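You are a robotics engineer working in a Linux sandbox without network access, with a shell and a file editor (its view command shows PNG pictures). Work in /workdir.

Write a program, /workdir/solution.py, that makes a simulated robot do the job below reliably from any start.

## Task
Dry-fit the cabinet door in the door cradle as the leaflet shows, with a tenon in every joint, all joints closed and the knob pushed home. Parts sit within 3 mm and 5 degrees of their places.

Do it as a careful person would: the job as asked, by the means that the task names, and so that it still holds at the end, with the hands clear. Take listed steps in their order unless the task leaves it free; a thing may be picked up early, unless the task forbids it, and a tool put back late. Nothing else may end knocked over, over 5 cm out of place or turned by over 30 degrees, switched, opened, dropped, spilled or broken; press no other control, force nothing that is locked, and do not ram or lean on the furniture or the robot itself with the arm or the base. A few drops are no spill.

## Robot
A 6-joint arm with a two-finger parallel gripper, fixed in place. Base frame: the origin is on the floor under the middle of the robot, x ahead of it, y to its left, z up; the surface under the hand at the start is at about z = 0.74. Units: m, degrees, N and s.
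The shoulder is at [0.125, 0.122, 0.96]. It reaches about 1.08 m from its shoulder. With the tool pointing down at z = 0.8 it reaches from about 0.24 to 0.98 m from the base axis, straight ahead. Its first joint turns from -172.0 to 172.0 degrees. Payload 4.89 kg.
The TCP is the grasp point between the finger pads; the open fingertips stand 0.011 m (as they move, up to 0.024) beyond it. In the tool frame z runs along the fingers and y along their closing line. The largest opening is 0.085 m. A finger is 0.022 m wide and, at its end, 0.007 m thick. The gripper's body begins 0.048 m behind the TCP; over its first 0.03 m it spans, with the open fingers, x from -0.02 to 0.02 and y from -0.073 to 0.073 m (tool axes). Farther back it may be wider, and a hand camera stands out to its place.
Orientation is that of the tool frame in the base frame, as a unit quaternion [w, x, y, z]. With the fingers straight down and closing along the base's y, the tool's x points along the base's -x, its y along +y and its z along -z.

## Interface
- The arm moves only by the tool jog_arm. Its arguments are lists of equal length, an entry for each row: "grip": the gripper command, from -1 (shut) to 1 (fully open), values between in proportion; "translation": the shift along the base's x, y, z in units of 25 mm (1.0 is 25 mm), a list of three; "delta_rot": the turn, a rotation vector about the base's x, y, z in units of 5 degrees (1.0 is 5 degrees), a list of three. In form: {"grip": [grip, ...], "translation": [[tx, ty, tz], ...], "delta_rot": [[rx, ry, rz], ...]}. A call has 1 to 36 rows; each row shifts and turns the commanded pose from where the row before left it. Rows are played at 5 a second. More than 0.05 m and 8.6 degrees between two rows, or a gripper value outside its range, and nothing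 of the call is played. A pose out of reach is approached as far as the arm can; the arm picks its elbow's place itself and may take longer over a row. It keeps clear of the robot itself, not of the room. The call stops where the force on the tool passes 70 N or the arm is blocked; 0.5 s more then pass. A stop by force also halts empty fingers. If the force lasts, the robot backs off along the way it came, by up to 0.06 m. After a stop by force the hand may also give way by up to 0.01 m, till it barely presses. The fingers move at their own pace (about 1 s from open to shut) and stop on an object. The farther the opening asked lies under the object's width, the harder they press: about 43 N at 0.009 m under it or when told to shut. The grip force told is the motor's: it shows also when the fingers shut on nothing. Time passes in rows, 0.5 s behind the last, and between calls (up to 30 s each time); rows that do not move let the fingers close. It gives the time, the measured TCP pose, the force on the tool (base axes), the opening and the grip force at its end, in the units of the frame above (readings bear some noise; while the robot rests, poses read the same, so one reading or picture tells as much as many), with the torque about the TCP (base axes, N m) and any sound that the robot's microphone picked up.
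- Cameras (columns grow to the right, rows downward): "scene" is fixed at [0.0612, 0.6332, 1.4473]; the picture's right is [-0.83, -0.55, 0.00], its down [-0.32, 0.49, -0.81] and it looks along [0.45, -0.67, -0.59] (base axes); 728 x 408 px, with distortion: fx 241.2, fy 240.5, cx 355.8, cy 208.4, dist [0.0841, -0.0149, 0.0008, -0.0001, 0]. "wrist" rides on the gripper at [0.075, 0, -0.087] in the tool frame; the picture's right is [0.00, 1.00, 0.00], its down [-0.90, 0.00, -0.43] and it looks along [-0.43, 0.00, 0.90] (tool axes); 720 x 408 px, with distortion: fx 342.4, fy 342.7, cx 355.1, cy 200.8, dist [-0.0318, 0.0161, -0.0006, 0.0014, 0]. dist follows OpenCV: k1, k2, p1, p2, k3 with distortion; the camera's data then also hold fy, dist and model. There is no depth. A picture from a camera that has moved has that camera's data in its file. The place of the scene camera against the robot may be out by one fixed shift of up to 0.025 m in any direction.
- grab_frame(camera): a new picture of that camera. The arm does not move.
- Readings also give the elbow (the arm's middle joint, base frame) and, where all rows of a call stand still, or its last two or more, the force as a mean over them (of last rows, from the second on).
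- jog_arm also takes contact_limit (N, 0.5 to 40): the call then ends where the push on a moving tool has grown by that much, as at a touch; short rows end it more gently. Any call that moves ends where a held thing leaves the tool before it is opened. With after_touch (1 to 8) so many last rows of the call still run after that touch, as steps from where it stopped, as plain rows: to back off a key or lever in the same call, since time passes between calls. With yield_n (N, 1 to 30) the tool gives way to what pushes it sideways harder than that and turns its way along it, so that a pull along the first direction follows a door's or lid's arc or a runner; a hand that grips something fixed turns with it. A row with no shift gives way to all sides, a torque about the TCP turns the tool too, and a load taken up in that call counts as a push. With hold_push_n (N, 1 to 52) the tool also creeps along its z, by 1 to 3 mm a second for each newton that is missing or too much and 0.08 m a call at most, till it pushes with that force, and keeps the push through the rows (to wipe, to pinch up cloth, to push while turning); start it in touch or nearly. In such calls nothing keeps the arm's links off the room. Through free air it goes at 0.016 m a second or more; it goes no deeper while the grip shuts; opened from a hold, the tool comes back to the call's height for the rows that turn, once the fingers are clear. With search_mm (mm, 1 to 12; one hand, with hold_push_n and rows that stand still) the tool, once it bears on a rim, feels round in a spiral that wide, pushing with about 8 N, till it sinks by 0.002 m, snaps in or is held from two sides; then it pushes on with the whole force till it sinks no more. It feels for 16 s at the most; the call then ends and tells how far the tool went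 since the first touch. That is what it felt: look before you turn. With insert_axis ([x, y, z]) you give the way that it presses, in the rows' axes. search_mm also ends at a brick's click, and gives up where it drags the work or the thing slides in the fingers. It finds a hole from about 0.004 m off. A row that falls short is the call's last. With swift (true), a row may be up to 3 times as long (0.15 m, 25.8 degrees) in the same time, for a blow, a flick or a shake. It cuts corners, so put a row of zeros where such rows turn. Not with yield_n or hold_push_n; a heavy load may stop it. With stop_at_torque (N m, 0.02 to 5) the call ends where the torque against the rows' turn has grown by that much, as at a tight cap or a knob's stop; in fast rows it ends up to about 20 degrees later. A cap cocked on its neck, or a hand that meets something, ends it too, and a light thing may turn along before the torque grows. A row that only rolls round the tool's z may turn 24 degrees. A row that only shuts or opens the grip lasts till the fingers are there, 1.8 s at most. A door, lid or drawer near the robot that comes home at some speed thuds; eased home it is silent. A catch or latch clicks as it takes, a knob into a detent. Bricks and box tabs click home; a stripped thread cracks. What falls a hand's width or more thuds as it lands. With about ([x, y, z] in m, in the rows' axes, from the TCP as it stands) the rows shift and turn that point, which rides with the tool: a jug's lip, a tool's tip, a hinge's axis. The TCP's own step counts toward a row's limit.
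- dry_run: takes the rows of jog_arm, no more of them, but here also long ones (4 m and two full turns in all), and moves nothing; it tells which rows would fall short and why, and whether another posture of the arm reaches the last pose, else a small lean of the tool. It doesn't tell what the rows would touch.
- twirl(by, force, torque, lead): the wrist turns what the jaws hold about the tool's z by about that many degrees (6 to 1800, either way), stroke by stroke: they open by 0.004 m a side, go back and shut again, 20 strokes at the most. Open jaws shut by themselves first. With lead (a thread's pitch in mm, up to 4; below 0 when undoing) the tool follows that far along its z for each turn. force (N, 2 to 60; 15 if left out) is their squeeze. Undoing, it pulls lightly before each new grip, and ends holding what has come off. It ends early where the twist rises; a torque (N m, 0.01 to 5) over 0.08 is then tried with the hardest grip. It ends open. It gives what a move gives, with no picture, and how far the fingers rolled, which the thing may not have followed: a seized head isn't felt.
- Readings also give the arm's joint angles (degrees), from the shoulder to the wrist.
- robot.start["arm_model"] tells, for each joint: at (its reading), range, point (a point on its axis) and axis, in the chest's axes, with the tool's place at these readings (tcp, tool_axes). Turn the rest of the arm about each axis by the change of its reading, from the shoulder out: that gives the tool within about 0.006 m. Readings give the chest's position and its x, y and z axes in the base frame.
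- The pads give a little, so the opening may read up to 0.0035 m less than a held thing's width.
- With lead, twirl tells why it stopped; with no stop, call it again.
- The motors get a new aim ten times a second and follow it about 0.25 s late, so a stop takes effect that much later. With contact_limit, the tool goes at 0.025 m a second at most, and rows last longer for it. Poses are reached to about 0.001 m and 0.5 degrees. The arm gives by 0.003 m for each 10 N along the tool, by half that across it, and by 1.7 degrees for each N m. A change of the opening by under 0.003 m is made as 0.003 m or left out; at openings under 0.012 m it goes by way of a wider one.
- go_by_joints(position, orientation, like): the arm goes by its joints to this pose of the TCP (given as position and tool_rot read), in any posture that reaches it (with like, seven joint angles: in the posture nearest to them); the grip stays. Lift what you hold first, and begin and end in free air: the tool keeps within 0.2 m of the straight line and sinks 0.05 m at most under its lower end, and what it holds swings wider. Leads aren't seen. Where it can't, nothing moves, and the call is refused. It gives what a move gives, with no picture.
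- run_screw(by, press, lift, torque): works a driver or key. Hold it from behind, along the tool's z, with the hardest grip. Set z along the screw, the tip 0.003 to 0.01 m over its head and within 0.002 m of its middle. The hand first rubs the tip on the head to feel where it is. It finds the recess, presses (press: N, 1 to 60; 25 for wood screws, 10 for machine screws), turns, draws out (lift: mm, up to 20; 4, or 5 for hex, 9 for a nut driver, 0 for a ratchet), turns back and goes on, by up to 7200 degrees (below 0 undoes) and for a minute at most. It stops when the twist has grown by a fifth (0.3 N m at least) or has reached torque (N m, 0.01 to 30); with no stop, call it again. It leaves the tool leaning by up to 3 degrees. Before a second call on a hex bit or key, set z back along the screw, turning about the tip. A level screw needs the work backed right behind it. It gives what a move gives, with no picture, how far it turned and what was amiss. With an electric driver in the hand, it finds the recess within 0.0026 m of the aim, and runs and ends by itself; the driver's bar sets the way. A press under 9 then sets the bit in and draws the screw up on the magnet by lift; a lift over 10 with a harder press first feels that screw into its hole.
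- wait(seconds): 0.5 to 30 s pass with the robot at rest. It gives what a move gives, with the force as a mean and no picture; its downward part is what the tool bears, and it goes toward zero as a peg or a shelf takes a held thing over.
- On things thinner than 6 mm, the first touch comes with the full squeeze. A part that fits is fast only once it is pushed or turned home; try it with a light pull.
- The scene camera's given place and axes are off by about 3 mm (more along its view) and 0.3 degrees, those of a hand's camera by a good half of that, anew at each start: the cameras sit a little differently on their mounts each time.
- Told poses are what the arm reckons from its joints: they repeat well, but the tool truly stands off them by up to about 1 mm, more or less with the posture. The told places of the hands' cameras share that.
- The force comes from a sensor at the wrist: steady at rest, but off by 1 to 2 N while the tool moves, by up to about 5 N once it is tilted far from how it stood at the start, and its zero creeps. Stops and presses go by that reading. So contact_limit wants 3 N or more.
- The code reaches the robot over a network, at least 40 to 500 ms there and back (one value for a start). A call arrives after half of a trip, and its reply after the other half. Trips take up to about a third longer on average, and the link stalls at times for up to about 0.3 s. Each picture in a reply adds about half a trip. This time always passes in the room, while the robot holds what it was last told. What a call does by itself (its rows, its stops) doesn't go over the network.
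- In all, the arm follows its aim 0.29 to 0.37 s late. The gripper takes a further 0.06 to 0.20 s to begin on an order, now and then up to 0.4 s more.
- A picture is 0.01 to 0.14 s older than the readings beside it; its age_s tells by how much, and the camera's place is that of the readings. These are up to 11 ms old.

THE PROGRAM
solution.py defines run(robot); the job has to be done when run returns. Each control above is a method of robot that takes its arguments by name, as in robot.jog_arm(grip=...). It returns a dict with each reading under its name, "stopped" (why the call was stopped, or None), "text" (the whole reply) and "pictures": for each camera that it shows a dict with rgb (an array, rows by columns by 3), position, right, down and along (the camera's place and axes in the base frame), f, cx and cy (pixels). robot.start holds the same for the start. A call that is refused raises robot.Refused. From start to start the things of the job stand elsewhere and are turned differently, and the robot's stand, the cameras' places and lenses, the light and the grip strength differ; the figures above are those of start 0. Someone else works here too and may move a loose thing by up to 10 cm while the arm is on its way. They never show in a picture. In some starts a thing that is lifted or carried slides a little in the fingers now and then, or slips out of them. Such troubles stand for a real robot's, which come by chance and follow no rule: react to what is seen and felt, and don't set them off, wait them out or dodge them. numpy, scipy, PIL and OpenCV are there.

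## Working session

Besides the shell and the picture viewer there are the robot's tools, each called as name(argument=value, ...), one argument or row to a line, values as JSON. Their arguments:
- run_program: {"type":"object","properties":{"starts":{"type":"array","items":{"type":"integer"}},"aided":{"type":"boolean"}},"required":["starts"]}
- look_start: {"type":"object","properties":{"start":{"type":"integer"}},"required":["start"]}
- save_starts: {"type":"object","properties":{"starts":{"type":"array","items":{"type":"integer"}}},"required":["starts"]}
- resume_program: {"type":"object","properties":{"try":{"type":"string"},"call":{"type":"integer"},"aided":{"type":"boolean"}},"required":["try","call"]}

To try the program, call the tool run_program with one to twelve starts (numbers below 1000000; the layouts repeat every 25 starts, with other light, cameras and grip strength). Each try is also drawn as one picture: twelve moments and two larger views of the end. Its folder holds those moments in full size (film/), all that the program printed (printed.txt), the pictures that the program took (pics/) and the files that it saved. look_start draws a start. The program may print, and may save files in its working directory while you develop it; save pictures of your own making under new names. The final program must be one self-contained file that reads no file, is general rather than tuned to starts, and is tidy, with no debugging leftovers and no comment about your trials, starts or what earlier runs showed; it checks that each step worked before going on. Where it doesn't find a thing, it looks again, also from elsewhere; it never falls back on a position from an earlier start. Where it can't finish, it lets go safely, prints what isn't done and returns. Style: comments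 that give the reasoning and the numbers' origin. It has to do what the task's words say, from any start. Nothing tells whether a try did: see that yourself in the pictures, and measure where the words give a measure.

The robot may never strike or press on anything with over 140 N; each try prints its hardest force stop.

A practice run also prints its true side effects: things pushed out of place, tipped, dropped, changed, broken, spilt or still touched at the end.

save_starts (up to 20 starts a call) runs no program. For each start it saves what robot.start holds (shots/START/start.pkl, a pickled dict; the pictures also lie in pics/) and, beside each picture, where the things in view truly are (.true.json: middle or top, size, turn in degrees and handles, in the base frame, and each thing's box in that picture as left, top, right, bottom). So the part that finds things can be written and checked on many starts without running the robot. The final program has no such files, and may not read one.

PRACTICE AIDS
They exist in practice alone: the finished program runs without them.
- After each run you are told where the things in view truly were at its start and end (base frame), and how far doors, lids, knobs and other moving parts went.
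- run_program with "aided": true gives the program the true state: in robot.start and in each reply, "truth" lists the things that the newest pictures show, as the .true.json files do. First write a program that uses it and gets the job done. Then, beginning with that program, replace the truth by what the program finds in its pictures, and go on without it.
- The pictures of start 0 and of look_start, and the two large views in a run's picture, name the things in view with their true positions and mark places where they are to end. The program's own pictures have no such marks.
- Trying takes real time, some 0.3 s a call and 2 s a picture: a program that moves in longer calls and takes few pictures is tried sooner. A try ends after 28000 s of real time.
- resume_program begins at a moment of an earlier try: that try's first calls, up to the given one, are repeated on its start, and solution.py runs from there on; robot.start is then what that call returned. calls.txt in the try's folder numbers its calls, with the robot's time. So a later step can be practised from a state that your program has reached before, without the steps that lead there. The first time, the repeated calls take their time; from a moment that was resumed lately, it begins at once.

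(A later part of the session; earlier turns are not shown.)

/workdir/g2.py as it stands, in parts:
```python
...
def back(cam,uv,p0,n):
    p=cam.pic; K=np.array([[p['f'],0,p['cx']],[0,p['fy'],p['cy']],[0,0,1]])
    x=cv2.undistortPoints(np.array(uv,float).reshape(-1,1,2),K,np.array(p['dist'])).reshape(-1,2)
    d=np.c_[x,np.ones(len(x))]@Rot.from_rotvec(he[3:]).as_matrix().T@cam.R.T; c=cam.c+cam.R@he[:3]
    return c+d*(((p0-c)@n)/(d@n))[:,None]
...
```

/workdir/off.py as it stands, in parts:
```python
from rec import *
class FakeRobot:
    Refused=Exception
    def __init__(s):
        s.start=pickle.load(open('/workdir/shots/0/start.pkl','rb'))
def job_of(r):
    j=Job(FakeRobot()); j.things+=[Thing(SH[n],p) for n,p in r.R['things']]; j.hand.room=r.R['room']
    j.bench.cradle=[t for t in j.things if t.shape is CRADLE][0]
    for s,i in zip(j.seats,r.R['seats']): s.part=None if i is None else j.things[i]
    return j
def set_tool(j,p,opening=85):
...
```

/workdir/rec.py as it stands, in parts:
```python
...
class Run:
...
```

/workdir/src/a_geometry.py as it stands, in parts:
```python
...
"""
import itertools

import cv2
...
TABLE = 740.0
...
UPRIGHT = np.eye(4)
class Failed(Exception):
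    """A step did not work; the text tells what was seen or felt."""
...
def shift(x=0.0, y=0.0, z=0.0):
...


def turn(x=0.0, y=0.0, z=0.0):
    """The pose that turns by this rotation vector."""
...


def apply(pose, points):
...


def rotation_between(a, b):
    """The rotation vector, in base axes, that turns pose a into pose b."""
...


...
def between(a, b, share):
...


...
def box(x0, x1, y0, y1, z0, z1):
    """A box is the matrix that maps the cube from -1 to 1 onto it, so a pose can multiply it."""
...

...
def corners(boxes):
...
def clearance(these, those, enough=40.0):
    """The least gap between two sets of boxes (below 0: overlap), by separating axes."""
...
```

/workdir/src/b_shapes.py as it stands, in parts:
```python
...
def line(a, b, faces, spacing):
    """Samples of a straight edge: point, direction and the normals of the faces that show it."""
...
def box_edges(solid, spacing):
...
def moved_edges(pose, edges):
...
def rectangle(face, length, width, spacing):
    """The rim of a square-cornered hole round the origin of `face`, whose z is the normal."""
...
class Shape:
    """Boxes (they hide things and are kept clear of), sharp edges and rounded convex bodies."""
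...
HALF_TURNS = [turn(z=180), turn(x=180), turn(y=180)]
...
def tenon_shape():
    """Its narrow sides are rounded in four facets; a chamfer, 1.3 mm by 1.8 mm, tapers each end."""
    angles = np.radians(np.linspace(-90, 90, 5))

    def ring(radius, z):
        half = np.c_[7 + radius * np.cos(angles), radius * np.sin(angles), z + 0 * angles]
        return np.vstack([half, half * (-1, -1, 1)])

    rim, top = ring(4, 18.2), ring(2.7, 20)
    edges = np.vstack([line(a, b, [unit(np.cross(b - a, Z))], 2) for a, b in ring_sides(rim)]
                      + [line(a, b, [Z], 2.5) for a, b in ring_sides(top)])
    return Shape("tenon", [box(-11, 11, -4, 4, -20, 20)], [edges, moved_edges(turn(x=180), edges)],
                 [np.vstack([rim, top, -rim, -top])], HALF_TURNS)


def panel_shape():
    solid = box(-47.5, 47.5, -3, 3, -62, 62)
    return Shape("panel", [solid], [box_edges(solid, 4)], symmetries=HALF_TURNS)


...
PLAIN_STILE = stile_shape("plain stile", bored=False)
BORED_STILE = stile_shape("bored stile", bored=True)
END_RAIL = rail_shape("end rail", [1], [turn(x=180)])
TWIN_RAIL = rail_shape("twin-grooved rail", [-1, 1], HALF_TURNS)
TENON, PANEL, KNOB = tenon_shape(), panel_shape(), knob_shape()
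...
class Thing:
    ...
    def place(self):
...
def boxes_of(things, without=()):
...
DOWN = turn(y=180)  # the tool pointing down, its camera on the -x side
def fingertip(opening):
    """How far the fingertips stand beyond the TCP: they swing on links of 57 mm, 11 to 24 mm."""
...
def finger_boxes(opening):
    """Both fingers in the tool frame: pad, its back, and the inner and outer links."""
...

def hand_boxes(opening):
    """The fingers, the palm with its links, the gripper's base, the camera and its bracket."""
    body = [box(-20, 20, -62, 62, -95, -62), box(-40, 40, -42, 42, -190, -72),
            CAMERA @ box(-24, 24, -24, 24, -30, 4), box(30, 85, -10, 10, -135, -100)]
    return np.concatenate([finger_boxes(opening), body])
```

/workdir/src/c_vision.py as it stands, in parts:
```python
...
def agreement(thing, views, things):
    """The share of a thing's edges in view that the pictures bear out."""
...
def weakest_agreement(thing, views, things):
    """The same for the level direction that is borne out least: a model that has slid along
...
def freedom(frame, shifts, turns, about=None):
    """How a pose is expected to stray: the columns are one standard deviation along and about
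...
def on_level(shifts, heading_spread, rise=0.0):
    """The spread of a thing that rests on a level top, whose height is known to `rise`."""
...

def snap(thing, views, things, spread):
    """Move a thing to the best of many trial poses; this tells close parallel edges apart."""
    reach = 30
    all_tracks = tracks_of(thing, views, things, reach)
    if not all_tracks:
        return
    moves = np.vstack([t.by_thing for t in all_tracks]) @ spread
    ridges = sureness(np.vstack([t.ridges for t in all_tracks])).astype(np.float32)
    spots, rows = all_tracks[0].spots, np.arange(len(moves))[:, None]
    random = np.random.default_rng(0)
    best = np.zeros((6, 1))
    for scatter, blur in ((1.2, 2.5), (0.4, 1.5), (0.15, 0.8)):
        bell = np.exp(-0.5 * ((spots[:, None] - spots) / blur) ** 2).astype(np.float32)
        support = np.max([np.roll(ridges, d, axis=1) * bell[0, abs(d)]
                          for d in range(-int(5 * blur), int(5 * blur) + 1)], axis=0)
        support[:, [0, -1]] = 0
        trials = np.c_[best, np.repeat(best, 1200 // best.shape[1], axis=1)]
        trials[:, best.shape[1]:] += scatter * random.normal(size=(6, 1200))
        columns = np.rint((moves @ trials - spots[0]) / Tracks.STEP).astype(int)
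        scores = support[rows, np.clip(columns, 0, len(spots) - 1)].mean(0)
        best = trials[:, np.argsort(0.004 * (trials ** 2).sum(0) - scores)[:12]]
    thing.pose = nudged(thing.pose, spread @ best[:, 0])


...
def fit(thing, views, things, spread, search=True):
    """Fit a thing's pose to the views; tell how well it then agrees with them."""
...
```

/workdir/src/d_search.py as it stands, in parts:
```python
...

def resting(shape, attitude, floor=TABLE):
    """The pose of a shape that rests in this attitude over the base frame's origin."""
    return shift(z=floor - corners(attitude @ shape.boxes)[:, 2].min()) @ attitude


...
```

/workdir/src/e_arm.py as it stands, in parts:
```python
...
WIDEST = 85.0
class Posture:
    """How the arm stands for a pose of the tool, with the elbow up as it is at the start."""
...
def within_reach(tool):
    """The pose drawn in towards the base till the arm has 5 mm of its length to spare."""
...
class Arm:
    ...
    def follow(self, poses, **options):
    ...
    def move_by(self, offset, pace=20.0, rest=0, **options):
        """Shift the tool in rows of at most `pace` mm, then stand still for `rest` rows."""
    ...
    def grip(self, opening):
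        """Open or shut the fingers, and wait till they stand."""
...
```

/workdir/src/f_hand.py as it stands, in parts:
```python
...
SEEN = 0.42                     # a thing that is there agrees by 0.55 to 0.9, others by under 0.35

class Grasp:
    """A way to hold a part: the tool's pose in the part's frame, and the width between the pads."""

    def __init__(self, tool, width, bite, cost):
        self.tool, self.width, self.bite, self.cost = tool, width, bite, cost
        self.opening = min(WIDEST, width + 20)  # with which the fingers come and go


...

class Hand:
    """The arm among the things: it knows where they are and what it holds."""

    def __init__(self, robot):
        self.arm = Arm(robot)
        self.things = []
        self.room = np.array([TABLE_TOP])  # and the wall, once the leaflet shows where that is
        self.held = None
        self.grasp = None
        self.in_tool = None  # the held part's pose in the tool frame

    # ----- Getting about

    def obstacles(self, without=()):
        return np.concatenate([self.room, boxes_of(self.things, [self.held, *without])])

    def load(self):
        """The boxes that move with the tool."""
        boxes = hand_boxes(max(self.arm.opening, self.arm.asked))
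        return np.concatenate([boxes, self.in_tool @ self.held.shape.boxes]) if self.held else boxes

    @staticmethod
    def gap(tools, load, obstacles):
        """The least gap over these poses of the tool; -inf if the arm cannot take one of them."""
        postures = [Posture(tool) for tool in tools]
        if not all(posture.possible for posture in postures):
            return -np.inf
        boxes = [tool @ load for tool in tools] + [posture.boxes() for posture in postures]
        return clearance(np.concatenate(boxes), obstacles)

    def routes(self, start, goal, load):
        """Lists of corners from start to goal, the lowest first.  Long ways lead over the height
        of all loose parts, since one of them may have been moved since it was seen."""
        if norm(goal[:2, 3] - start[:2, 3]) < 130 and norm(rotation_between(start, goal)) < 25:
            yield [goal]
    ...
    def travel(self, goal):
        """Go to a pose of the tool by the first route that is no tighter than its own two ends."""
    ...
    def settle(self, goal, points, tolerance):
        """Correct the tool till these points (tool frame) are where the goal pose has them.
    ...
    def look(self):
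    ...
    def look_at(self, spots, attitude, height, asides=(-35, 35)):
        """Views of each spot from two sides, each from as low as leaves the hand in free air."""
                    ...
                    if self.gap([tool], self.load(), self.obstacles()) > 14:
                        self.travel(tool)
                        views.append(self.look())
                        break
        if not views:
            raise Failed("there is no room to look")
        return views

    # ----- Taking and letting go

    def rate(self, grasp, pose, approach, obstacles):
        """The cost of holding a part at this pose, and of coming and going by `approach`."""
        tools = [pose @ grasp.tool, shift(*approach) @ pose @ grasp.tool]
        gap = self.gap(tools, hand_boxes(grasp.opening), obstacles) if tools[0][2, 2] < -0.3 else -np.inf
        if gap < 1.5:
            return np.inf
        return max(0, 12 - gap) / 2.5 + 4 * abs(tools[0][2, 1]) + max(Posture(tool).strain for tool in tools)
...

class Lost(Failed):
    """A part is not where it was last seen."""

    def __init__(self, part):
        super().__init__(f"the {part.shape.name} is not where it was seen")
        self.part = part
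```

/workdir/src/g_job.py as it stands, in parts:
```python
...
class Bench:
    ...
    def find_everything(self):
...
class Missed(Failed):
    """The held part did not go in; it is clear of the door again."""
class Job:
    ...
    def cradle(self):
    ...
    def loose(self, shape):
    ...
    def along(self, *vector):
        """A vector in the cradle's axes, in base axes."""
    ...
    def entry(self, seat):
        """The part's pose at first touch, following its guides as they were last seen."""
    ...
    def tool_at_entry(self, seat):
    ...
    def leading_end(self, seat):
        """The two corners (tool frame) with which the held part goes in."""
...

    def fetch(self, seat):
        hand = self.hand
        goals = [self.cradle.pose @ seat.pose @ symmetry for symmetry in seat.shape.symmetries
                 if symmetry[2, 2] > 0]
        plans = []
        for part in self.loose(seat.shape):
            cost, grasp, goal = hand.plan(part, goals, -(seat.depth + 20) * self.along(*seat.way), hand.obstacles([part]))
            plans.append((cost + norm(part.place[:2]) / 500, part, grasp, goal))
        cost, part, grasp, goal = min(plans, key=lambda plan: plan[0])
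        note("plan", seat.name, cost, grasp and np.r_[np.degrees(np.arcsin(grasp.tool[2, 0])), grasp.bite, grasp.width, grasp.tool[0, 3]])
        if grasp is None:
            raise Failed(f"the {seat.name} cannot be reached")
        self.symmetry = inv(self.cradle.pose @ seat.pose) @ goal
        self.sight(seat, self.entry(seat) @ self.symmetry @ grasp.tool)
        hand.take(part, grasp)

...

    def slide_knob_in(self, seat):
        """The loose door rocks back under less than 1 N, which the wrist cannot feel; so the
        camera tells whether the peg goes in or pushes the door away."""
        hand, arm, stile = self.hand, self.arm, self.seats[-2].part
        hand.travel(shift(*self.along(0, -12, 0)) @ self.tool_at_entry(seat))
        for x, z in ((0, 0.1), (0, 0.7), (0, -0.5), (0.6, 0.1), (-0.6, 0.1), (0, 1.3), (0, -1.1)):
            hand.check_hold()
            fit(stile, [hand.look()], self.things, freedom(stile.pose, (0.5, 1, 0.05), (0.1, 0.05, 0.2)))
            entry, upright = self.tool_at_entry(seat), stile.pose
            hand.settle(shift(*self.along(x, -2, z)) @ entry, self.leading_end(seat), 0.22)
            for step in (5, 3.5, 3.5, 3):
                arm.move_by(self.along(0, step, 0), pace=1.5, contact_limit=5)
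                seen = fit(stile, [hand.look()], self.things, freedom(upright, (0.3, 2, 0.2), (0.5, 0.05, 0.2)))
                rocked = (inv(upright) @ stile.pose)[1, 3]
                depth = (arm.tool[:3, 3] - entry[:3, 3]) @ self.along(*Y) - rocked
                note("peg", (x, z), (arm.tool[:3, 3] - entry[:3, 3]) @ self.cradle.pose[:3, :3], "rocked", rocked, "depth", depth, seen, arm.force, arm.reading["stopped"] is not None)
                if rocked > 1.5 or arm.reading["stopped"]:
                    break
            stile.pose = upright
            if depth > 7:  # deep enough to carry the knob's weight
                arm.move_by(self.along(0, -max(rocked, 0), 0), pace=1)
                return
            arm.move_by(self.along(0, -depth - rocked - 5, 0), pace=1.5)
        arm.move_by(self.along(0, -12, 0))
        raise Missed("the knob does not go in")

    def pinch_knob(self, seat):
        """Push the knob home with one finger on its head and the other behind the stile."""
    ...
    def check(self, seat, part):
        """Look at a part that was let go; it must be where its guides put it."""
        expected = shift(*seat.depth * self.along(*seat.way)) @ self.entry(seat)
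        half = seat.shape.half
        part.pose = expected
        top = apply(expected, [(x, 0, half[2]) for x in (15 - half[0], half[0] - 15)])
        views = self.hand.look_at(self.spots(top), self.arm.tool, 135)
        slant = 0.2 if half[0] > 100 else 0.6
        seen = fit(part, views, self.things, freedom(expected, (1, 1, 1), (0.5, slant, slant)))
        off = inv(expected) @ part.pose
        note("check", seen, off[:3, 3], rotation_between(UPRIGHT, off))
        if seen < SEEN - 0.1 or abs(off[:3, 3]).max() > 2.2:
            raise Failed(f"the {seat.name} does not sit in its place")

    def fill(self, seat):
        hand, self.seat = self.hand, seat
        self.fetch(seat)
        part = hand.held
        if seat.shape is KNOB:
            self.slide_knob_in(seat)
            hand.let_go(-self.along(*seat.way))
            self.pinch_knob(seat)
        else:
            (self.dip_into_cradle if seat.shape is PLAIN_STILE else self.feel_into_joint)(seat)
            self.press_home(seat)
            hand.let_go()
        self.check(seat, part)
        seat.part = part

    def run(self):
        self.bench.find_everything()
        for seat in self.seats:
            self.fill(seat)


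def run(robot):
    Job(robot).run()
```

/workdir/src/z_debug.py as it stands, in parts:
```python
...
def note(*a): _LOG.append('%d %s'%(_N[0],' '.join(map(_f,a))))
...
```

```bash
cd /workdir && python3 - <<'E'
s=open('src/b_shapes.py').read()
s=s.replace('''    solid = box(-47.5, 47.5, -3, 3, -62, 62)
    return Shape("panel", [solid], [box_edges(solid, 4)], symmetries=HALF_TURNS)''','''    """Its two ends are chamfered like a tenon's."""
    end = rectangle(shift(z=62), 92.5, 3.5, 4)
    edges = [box_edges(box(-47.5, 47.5, -3, 3, -60.2, 60.2), 4), end, moved_edges(turn(x=180), end)]
    return Shape("panel", [box(-47.5, 47.5, -3, 3, -62, 62)], edges, symmetries=HALF_TURNS)''')
s=s.replace('1.3 mm by 1.8 mm','1.25 mm by 1.8 mm').replace('ring(2.7, 20)','ring(2.75, 20)')
s=s.replace('''def hand_boxes(opening):''','''@functools.cache
def hand_boxes(opening):''')
open('src/b_shapes.py','w').write(s)
s=open('src/a_geometry.py').read()
s=s.replace('import itertools\n','import functools\nimport itertools\n')
open('src/a_geometry.py','w').write(s)

s=open('src/f_hand.py').read()
a=s.index('class Grasp:'); b=s.index('class Hand:')
s=s[:a]+'''class Lost(Failed):
    """A part is not where it was last seen."""

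    def __init__(self, part):
        super().__init__(f"the {part.shape.name} is not where it was seen")
        self.part = part


class Grasp:
    """A way to hold a part: the tool's pose in the part's frame, and the width between the pads."""

    def __init__(self, tool, width, pads, back, cost, for_fitting):
        self.tool, self.width, self.cost = tool, width, cost
        self.pads = pads                # the middle of their hold, in the tool frame
        self.back = shift(z=-back)      # the step along its axis that takes the tool clear of the part
        self.for_fitting = for_fitting  # whether the part can go into the door held like this
        self.opening = min(WIDEST, width + 20)  # with which the fingers come and go

    @functools.cached_property
    def boxes(self):
        """The open hand, and the pads as they stand when shut, which is a little farther out."""
        return np.concatenate([hand_boxes(self.opening), finger_boxes(self.width)[[0, 5]]])


def knob_grasps():
    """By the rim of its head, leaning to the camera's side so that the peg stays in view."""
    tip = fingertip(27.6)
    return [Grasp(turned @ shift(z=12.8) @ turn(y=-pitch) @ DOWN @ shift(z=past - tip), 27.6,
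                  (tip - past) * Z, past + 18, (8 - past) / 3 + (pitch < 30), pitch < 75)
            for pitch in range(20, 181, 10) for past in (8, 5) for turned in KNOB.symmetries]


@functools.cache
def grasps(shape):
    """The ways to hold a part.  The pads lie flat on two faces and come over a third, the top;
    the tool may lean about their closing line.  `bite` is how far under the top they reach."""
    if shape is KNOB:
        return knob_grasps()
    options = []
    for closing, top in itertools.product((X, -X, Y, -Y, Z, -Z), repeat=2):
        frame = np.eye(4)
        frame[:3, :3] = np.c_[np.cross(closing, top), closing, top]
        length, width, height = 2 * abs(frame[:3, :3].T @ shape.half)
        if closing @ top or width > WIDEST - 12:
            continue
        # A tenon stands out of its joint by 19.5 mm, a stile out of the cradle by 23 mm at its ends.
        full = min(height - 1, 16 if shape is TENON else 24 if length > 200 else 32)
        offsets = (35, 70) if length > 200 else (length / 2 - 12,) if length > 36 else ()
        cells = np.mgrid[-10.5:11, 0:1, -35.5:0].reshape(3, -1).T + fingertip(width) * Z
        for bite, pitch in itertools.product((full, 0.65 * full), np.arange(-52.5, 53, 7.5)):
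            leaning = turn(y=pitch) @ DOWN
            pad = apply(leaning, cells)
            rise = height / 2 - bite + 0.5 - pad[:, 2].min()
            under = pad[:, 2] + rise < height / 2
            for offset in (0, *offsets, *np.negative(offsets)):
                aside = offset - pad[under, 0].mean()
                touching = under & (abs(pad[:, 0] + aside) < length / 2)
                if touching.sum() > 45:  # square mm
                    cost = abs(offset) / 25 + 400 / touching.sum() + 2 * (closing[1] == 0)
                    options.append(Grasp(frame @ shift(aside, 0, rise) @ leaning, width, cells[touching].mean(0),
                                         bite / np.cos(np.radians(pitch)) + 6, cost, closing[1] and top[2]))
    return options


'''+s[b:]
s=s.replace('hand_boxes(max(self.arm.opening, self.arm.asked))','hand_boxes(round(max(self.arm.opening, self.arm.asked)))')
a=s.index('    # ----- Taking and letting go')
s=s[:a]+'''    def look_at_part(self, part, attitude, height):
        """Views of a part's top; a stile tells where it is lengthwise only at its ends."""
        rise = min(corners(part.boxes)[:, 2].max() - part.place[2], 62)
        ends = (-135, 135) if part.shape.half[0] > 100 else (0,)
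        return self.look_at([apply(part.pose, x * X) + rise * Z for x in ends], attitude, height)

    # ----- Taking and letting go

    def rate(self, grasp, pose, approach, obstacles):
        """The cost of holding a part at this pose, which it comes to or leaves by `approach`."""
        tool = pose @ grasp.tool
        tools = [tool, tool @ grasp.back, shift(*approach) @ tool]
        gap = self.gap(tools, grasp.boxes, obstacles)
        if gap < 0.7:
            return np.inf
        return max(0, 12 - gap) / 2.5 + 4 * abs(tool[2, 1]) + max(Posture(tool).strain for tool in tools)

    def plan(self, part, goals, approach, for_fitting):
        """The cheapest (cost, grasp, goal) to take a part and to bring it to one of the goal poses."""
        obstacles = self.obstacles([part])
        options = [grasp for grasp in grasps(part.shape) if grasp.for_fitting or not for_fitting]
        pointing = np.array([grasp.tool[:3, 2] for grasp in options])
        leans = np.degrees(np.arccos(np.clip(-pointing @ np.array([part.pose, *goals])[:, 2, :3].T, -1, 1)))
        leaning = np.where(leans < 68, (leans / 35) ** 2, np.inf)
        least = np.array([[grasp.cost] for grasp in options]) + leaning[:, :1] + leaning[:, 1:]
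        best, taking = (np.inf, None, None), {}
        for i, j in zip(*np.unravel_index(least.argsort(axis=None), least.shape)):
            if least[i, j] >= best[0]:
                break
            grasp, goal = options[i], goals[j]
            if i not in taking:
                free = clearance(grasp.tool @ hand_boxes(grasp.opening), part.shape.boxes) > 3
                taking[i] = self.rate(grasp, part.pose, 20 * Z, obstacles) if free else np.inf
            if least[i, j] + taking[i] < best[0]:
                swing = abs(Posture(goal @ grasp.tool).roll - Posture(part.pose @ grasp.tool).roll)
                cost = least[i, j] + taking[i] + self.rate(grasp, goal, approach, obstacles) + swing / 200
                if cost < best[0]:
                    best = cost, grasp, goal
        return best

    def take(self, part, grasp):
        """Look at the part once more from close by, take it and lift it clear."""
        arm = self.arm
        arm.grip(grasp.opening)
        views = self.look_at_part(part, part.pose @ grasp.tool, 150)
        fit(part, views, self.things, resting_spread(part, 2))
        if weakest_agreement(part, views, self.things) < SEEN - 0.05:
            raise Lost(part)
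        self.travel(within_reach(part.pose @ grasp.tool @ grasp.back @ shift(z=-10)))
        views.append(self.look())
        fit(part, views, self.things, resting_spread(part, 0.4), search=False)
        if agreement(part, views[-1:], self.things) < SEEN - 0.1:
            raise Lost(part)

        tool = part.pose @ grasp.tool
        self.settle(tool @ grasp.back, [grasp.pads], 0.6)
        hovering = arm.tool[:3, 3]
        reached = arm.move_by(tool[:3, 3] - hovering, pace=4, contact_limit=6)
        before = arm.tool
        if reached or norm(before[:3, 3] - tool[:3, 3]) < 2:
            arm.grip(0)
        note("grip", arm.opening, grasp.width, before[:3, 3] - tool[:3, 3])
        if abs(arm.opening - grasp.width) > 2.5:
            arm.grip(grasp.opening)
            arm.move_by(hovering - arm.tool[:3, 3])
            raise Lost(part)
        arm.holding = arm.opening

        # The pads bring the part into their middle and square to them; they leave the rest as it was.
        error = inv(before) @ tool
        pitch = rotation_between(UPRIGHT, error)[1]
        self.in_tool = shift(error[0, 3], 0, error[2, 3]) @ turn(y=pitch) @ inv(grasp.tool)
        self.held, self.grasp, self.source = part, grasp, before @ self.in_tool
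        others = self.obstacles()
        lift = next((z for z in range(22, 150, 10) if clearance(shift(z=z) @ part.boxes, others) > 1), 22)
        arm.move_by(lift * Z, pace=8)

    def check_hold(self):
        """Measure the part in the fingers, where it may have slid and turned; tell how far it slid."""
        part, view = self.held, self.look()
        expected, pads = part.pose, apply(view.tool, self.grasp.pads)
        # Held by its ridged narrow sides, a tenon can roll between the pads.
        roll = 8 if part.shape is TENON and self.grasp.width > 20 else 0.2

        def trial(drop, shifts, pitch):
            part.pose = shift(z=-drop) @ expected
            spread = freedom(view.tool, shifts, (roll, pitch, roll), pads - part.place)
            return fit(part, [view], self.things, spread), part.pose

        score, pose = trial(0, (0.5, 0.4, 0.5), 0.3)
        slid = max((trial(drop, (1.5, 0.4, 2), 2.5) for drop in range(-4, 5 - int(self.grasp.back[2, 3]), 4)),
                   key=lambda result: result[0])
        part.pose = slid[1] if slid[0] > max(score + 0.08, SEEN) else pose
        note("hold", score, slid[0], (inv(view.tool) @ part.pose - self.in_tool)[:3, 3], rotation_between(self.in_tool, inv(view.tool) @ part.pose))
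        self.in_tool = inv(view.tool) @ part.pose
        return norm(part.place - expected[:3, 3])

    def lower(self, tool):
        """Bring the held part down to this pose of the tool, or back up if it touches on the way."""
        start = self.arm.tool
        if self.arm.follow([between(start, tool, share) for share in np.linspace(0, 1, 11)[1:]], contact_limit=5):
            return True
        self.arm.move_by((start[2, 3] - self.arm.tool[2, 3]) * Z, pace=8)
        return False

    def feel_down(self, steps, limit):
        """Go down step by step; tell whether the part came to bear with over `limit` N."""
        arm = self.arm
        arm.move_by(0 * Z, rest=5)
        free = arm.force
        for step in steps:
            arm.move_by(-step * Z, pace=2, rest=5)
            note("probe", arm.tool[:3, 3], arm.force - free)
            if (arm.force - free)[2] > limit:
                return True
        return False

    def put_down(self, pose):
        """Set the held part down at this pose, gently enough that it does not turn in the fingers."""
        for _ in range(3):
            self.travel(shift(z=40) @ pose @ inv(self.in_tool))
            self.check_hold()
            if self.lower(shift(z=3) @ pose @ inv(self.in_tool)):
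                break
        self.feel_down([1.5] + [0.8] * 50, 1.5 + 2 * (self.held.shape.half.max() > 100))
        self.let_go()

    def let_go(self):
        self.held.pose = self.arm.tool @ self.in_tool
        self.held = None
        self.arm.grip(self.grasp.opening)
        self.arm.move_by(self.arm.tool[:3, :3] @ self.grasp.back[:3, 3], pace=8)
'''
s=s.replace('''        self.in_tool = None  # the held part's pose in the tool frame
''','''        self.in_tool = None  # the held part's pose in the tool frame
        self.source = None   # its pose where it was taken
''')
open('src/f_hand.py','w').write(s)

s=open('src/c_vision.py').read()
s=s.replace('''def snap(thing''','''def resting_spread(thing, shifts):
    """The spread of a thing at rest that is known to about `shifts` mm; one that rests on a level
    top keeps its tilt and nearly its height."""
    angle = np.degrees(shifts / max(60, thing.shape.half.max()))
    if abs(thing.pose[2, :3]).max() > np.cos(np.radians(1.5)):
        return on_level(shifts, angle, 0.3)
    return freedom(UPRIGHT, [shifts] * 3, [angle] * 3)


def snap(thing''')
open('src/c_vision.py','w').write(s)

s=open('src/g_job.py').read()
a=s.index('    def fetch(self, seat):')
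s=s[:a]+'''    def parking_spots(self, part):
        """Three places on the open table, within easy reach and near the part."""
        others = boxes_of(self.things, [part])
        ranked = []
        for x, y in itertools.product(range(460, 880, 30), range(-480, 360, 30)):
            room = clearance(np.array([box(x - 25, x + 25, y - 25, y + 25, TABLE, TABLE + 300)]), others, 110)
            ranked.append((norm(part.place[:2] - (x, y)) / 8 + max(0, np.hypot(x, y) - 750) / 3 - room, x, y))
        spots = []
        for _, *spot in sorted(ranked):
            if len(spots) < 3 and all(norm(np.subtract(spot, other)) > 120 for other in spots):
                spots.append(spot)
        return spots

    def restage(self, part):
        """Set a part down in the open, upright or else one turn of the hand nearer to upright."""
        hand, others = self.hand, boxes_of(self.things, [part])
        spots = self.parking_spots(part)
        for attitudes in ATTITUDES[part.shape]:
            goals = [shift(*spot) @ turn(z=yaw) @ resting(part.shape, attitude)
                     for spot in spots for yaw in range(0, 360, 30) for attitude in attitudes]
            goals = [goal for goal in goals if clearance(goal @ part.shape.boxes, others) > 20]
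            cost, grasp, goal = hand.plan(part, goals, 40 * Z, for_fitting=False)
            if grasp:
                note("park", part.shape.name, cost, goal[:3, 3], goal[2, :3])
                hand.take(part, grasp)
                hand.put_down(goal)
                return
        raise Failed(f"the {part.shape.name} cannot be reached")

    def fetch(self, seat):
        """Take the part that is easiest to bring to this seat; tell whether there was one."""
        hand, home = self.hand, self.cradle.pose @ seat.pose
        goals = [home @ symmetry for symmetry in seat.shape.symmetries]
        plans = []
        for part in self.loose(seat.shape):
            cost, grasp, goal = hand.plan(part, goals, -(seat.depth + 20) * self.along(*seat.way), for_fitting=True)
            plans.append((cost + norm(part.place[:2]) / 500, part, grasp, goal))
        cost, part, grasp, goal = min(plans, key=lambda plan: plan[0])
        note("plan", seat.name, cost, grasp and np.r_[np.degrees(np.arcsin(grasp.tool[2, 0])), grasp.back[2, 3], grasp.width, grasp.tool[0, 3]])
        if grasp is None:
            self.restage(part)
            return False
        self.symmetry = inv(home) @ goal
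        self.arm.grip(WIDEST)
        self.sight(seat, self.entry(seat) @ self.symmetry @ grasp.tool)
        hand.take(part, grasp)
        return True

    def sight(self, seat, tool):
        """Measure a seat's guides with the arm nearly as it will stand to put the part in, so
        that the arm's own errors are the same both times."""
        hand = self.hand
        if seat.shape is KNOB:
            views = []
            for offset in ((0, -45, 20), (35, -25, 0), (-35, -25, 0), (0, -15, -12)):
                if Posture(shift(*self.along(*offset)) @ tool).possible:
                    hand.travel(shift(*self.along(*offset)) @ tool)
                    views.append(hand.look())
        else:
            mouth = apply(self.cradle.pose, [point for _, point in seat.guides])
            views = hand.look_at(mouth if norm(mouth[0] - mouth[-1]) > 80 else [mouth.mean(0)], tool, 135)
        for guide in dict.fromkeys(guide.part if guide else self.cradle for guide, _ in seat.guides):
            spread = freedom(guide.pose, (0.6, 0.6, 0.4), (0.15, 0.15, 0.3 if guide.shape.half[0] > 100 else 0.8))
            if fit(guide, views, self.things, spread) < SEEN - 0.1:
                raise Failed(f"the {guide.shape.name} that is to take the {seat.name} does not show")

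    def dip_into_cradle(self, seat):
        """The slot is only 1 mm wider than the stile, too little to aim both ends at.  So one long
        edge is dipped in first and laid against the slot's wall, which squares the stile."""
        hand, edge = self.hand, shift(0, 10, -22.5)

        def tool(x, y, z, roll):
            rolled = shift(x, y, z) @ edge @ turn(x=-roll) @ inv(edge)
            return self.entry(seat) @ rolled @ self.symmetry @ inv(hand.in_tool)

        for x in (0, 0.8, -0.8, 0, 1.6, -1.6):
            hand.travel(tool(0, -1.5, 30, 10))
            hand.check_hold()
            if not hand.lower(tool(x, -1.5, 4, 10)):
                continue
            hand.settle(tool(x, -1.5, 2.5, 10), self.leading_end(seat), 0.4)
            # Bearing on one end, the stile would turn in the fingers from about 4 N on.
            if not hand.feel_down((3.3, 1.4), 1.5):
                self.arm.follow([tool(x, *step) for step in ((0, -2.2, 10), (1.1, -2.2, 10), (1.1, -2.7, 6),
                                                             (1.1, -3.5, 3), (1.1, -5, 0), (0, -6, 0))],
                                contact_limit=14)
                return
            self.arm.move_by(12 * Z)
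        raise Missed(f"the {seat.name} does not go into the cradle")

    def feel_into_joint(self, seat):
        """Feel the part into its guides; where it bears on a rim, lift it and aim a little aside.
        The chamfers of tenons and panels take up 1.6 mm."""
        hand = self.hand
        for x, y in ((0, 0), (0, 1), (0, -1), (1, 0), (-1, 0), (0, 0), (0, 2), (0, -2), (2, 0), (-2, 0)):
            # From lower down, the hole's rim would show right behind the part's own edge.
            hand.travel(shift(z=40) @ self.tool_at_entry(seat))
            hand.check_hold()
            aim = shift(*self.along(x, y, 2.5)) @ self.tool_at_entry(seat)
            if not hand.lower(shift(z=1.5) @ aim):
                continue
            hand.settle(aim, self.leading_end(seat), 0.25)
            if not hand.feel_down((3.5, 1.5, 1.5, 1.5), 2.8 if seat.shape is BORED_STILE else 4.5):
                return
            self.arm.move_by(12 * Z)
        raise Missed(f"the {seat.name} does not go in")

    def press_home(self, seat):
        """Go down till the part stops.  If that is short of home, either it has slid down in the
        fingers, or it sticks and is eased to one side."""
        arm = self.arm

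        def short():
            return arm.tool[2, 3] - self.tool_at_entry(seat)[2, 3] + seat.depth

        for x, y in ((0, 0.5), (0, -1), (0.6, 0.5), (-1.2, 0), (0.6, 1), (0, -2), (0, 1)):
            arm.move_by(-(short() + 8) * Z, pace=3.5, contact_limit=8)
            note("down", short(), arm.force, arm.reading["stopped"] is not None)
            if short() > 2.5:
                self.hand.check_hold()
            if short() < 2.5:
                return
            arm.move_by(1.5 * Z)
            arm.move_by(self.along(x, y, 0))
        lack = short()
        arm.move_by((seat.depth - lack + 12) * Z, pace=6)
        raise Missed(f"the {seat.name} sticks {lack:.0f} mm short of home")

'''+s[s.index('    def slide_knob_in'):]
s=s.replace('''    @staticmethod
    def spots(points):
        """Where to look, to see all these points."""
        return points if norm(points[0] - points[-1]) > 80 else [points.mean(0)]

''','')
s=s.replace('''        half = seat.shape.half
        part.pose = expected
        top = apply(expected, [(x, 0, half[2]) for x in (15 - half[0], half[0] - 15)])
        views = self.hand.look_at(self.spots(top), self.arm.tool, 135)
        slant = 0.2 if half[0] > 100 else 0.6''','''        part.pose = expected
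        views = self.hand.look_at_part(part, self.arm.tool, 135)
        slant = 0.2 if seat.shape.half[0] > 100 else 0.6''')
s=s.replace("((0, 0.1), (0, 0.7), (0, -0.5), (0.6, 0.1), (-0.6, 0.1), (0, 1.3), (0, -1.1))","((0, -0.2), (0, -0.8), (0, 0.4), (0.6, -0.2), (-0.6, -0.2), (0, -1.4), (0, 1))")
a=s.index('    def fill(self, seat):')
s=s[:a]+'''    def fill(self, seat):
        hand = self.hand
        for _ in range(4):
            if self.fetch(seat):
                break
        part = hand.held
        if seat.shape is KNOB:
            self.slide_knob_in(seat)
            hand.let_go()
            self.pinch_knob(seat)
        else:
            (self.dip_into_cradle if seat.shape is PLAIN_STILE else self.feel_into_joint)(seat)
            self.press_home(seat)
            hand.let_go()
        self.check(seat, part)
        seat.part = part

    def run(self):
        self.bench.find_everything()
        try:
            for seat in self.seats:
                self.fill(seat)
        except (Slipped, Lost) as e:
            hand = self.hand
            part = hand.held or e.part
            if hand.held:
                part.pose = self.arm.tool @ hand.in_tool
            note("fell" if hand.held else "lost", part.shape.name, part.place)
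            hand.held = None
            self.things.remove(part)
            self.arm.move_by(30 * Z)
            self.arm.grip(WIDEST)
            for dx, dy in ((-90, -110), (-90, 110), (0, 0), (90, 110), (90, -110)):
                spot = np.r_[part.place[:2] + (dx, dy), TABLE]
                attitude = turn(z=np.degrees(np.arctan2(spot[1], spot[0]))) @ turn(y=np.interp(norm(spot[:2]), (750, 1000), (10, -12))) @ DOWN
                hand.look_at([spot], attitude, 300, (0,))
            raise


def run(robot):
    Job(robot).run()
'''
open('src/g_job.py','w').write(s)

s=open('src/d_search.py').read()
s=s.replace('''def resting(shape''','''# The attitudes in which a part can rest on a level top, in groups: upright first, and each group
# at most a quarter turn of the hand from an earlier one.  The knob lies on its head's rim and peg.
ON_END, ON_FACE, UPSIDE_DOWN = [turn(y=90), turn(y=-90)], [turn(x=90), turn(x=-90)], [turn(x=180)]
ATTITUDES = {PLAIN_STILE: [[UPRIGHT], ON_END, ON_FACE + UPSIDE_DOWN],
             BORED_STILE: [[UPRIGHT], ON_END, ON_FACE + UPSIDE_DOWN],
             END_RAIL: [[UPRIGHT] + UPSIDE_DOWN, ON_END + ON_FACE],
             TWIN_RAIL: [[UPRIGHT] + UPSIDE_DOWN, ON_END + ON_FACE],
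             TENON: [[UPRIGHT] + UPSIDE_DOWN, ON_FACE],
             PANEL: [ON_FACE],
             KNOB: [[turn(y=72), UPRIGHT], UPSIDE_DOWN]}


def resting(shape''')
s=s.replace('''    return shift(z=floor - corners(attitude @ shape.boxes)[:, 2].min()) @ attitude''','''    surface = np.vstack(shape.bodies) if shape.bodies else corners(shape.boxes)
    return shift(z=floor - apply(attitude, surface)[:, 2].min()) @ attitude''')
open('src/d_search.py','w').write(s)
E
./build.sh && python3 - <<'E'
from off import *
for sh in (TENON,END_RAIL,PLAIN_STILE,PANEL,KNOB):
    t=time.time(); print(sh.name,len(grasps(sh)),sum(bool(g.for_fitting) for g in grasps(sh)),time.time()-t)
r=Run('023_start30'); j=job_of(r); seat=j.seats[11]; h=j.hand; part=j.loose(TENON)[0]; print(ps(part.pose))
t=time.time(); print(h.plan(part,[j.cradle.pose@seat.pose@s for s in TENON.symmetries],40*Z,True)[0],time.time()-t)
t=time.time(); spots=j.parking_spots(part); print(spots,time.time()-t)
goals=[shift(*spot)@turn(z=yaw)@resting(TENON,a) for spot in spots for yaw in range(0,360,30) for a in ATTITUDES[TENON][0]]
c,g,goal=h.plan(part,goals,40*Z,False); print(c,g.width,(part.pose@g.tool)[:3,2],ps(goal),time.time()-t)
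E
```

```text
tenon 1008 120 0.043494462966918945
end rail 1200 360 0.049416303634643555
plain stile 1680 600 0.06181073188781738
panel 720 360 0.030745506286621094
knob 408 144 0.006445646286010742
(975.46 -391.28 772.00 yaw -82.77 tilt 0.00 0.00)
inf 0.02794671058654785
[[520, -480], [490, -360], [490, -210]] 0.028700828552246094
7.289309945524635 22.0 [ 0.5   0.06 -0.87] (520.00 -480.00 760.00 yaw -120.00 tilt 0.00 0.00) 0.2603762149810791
```

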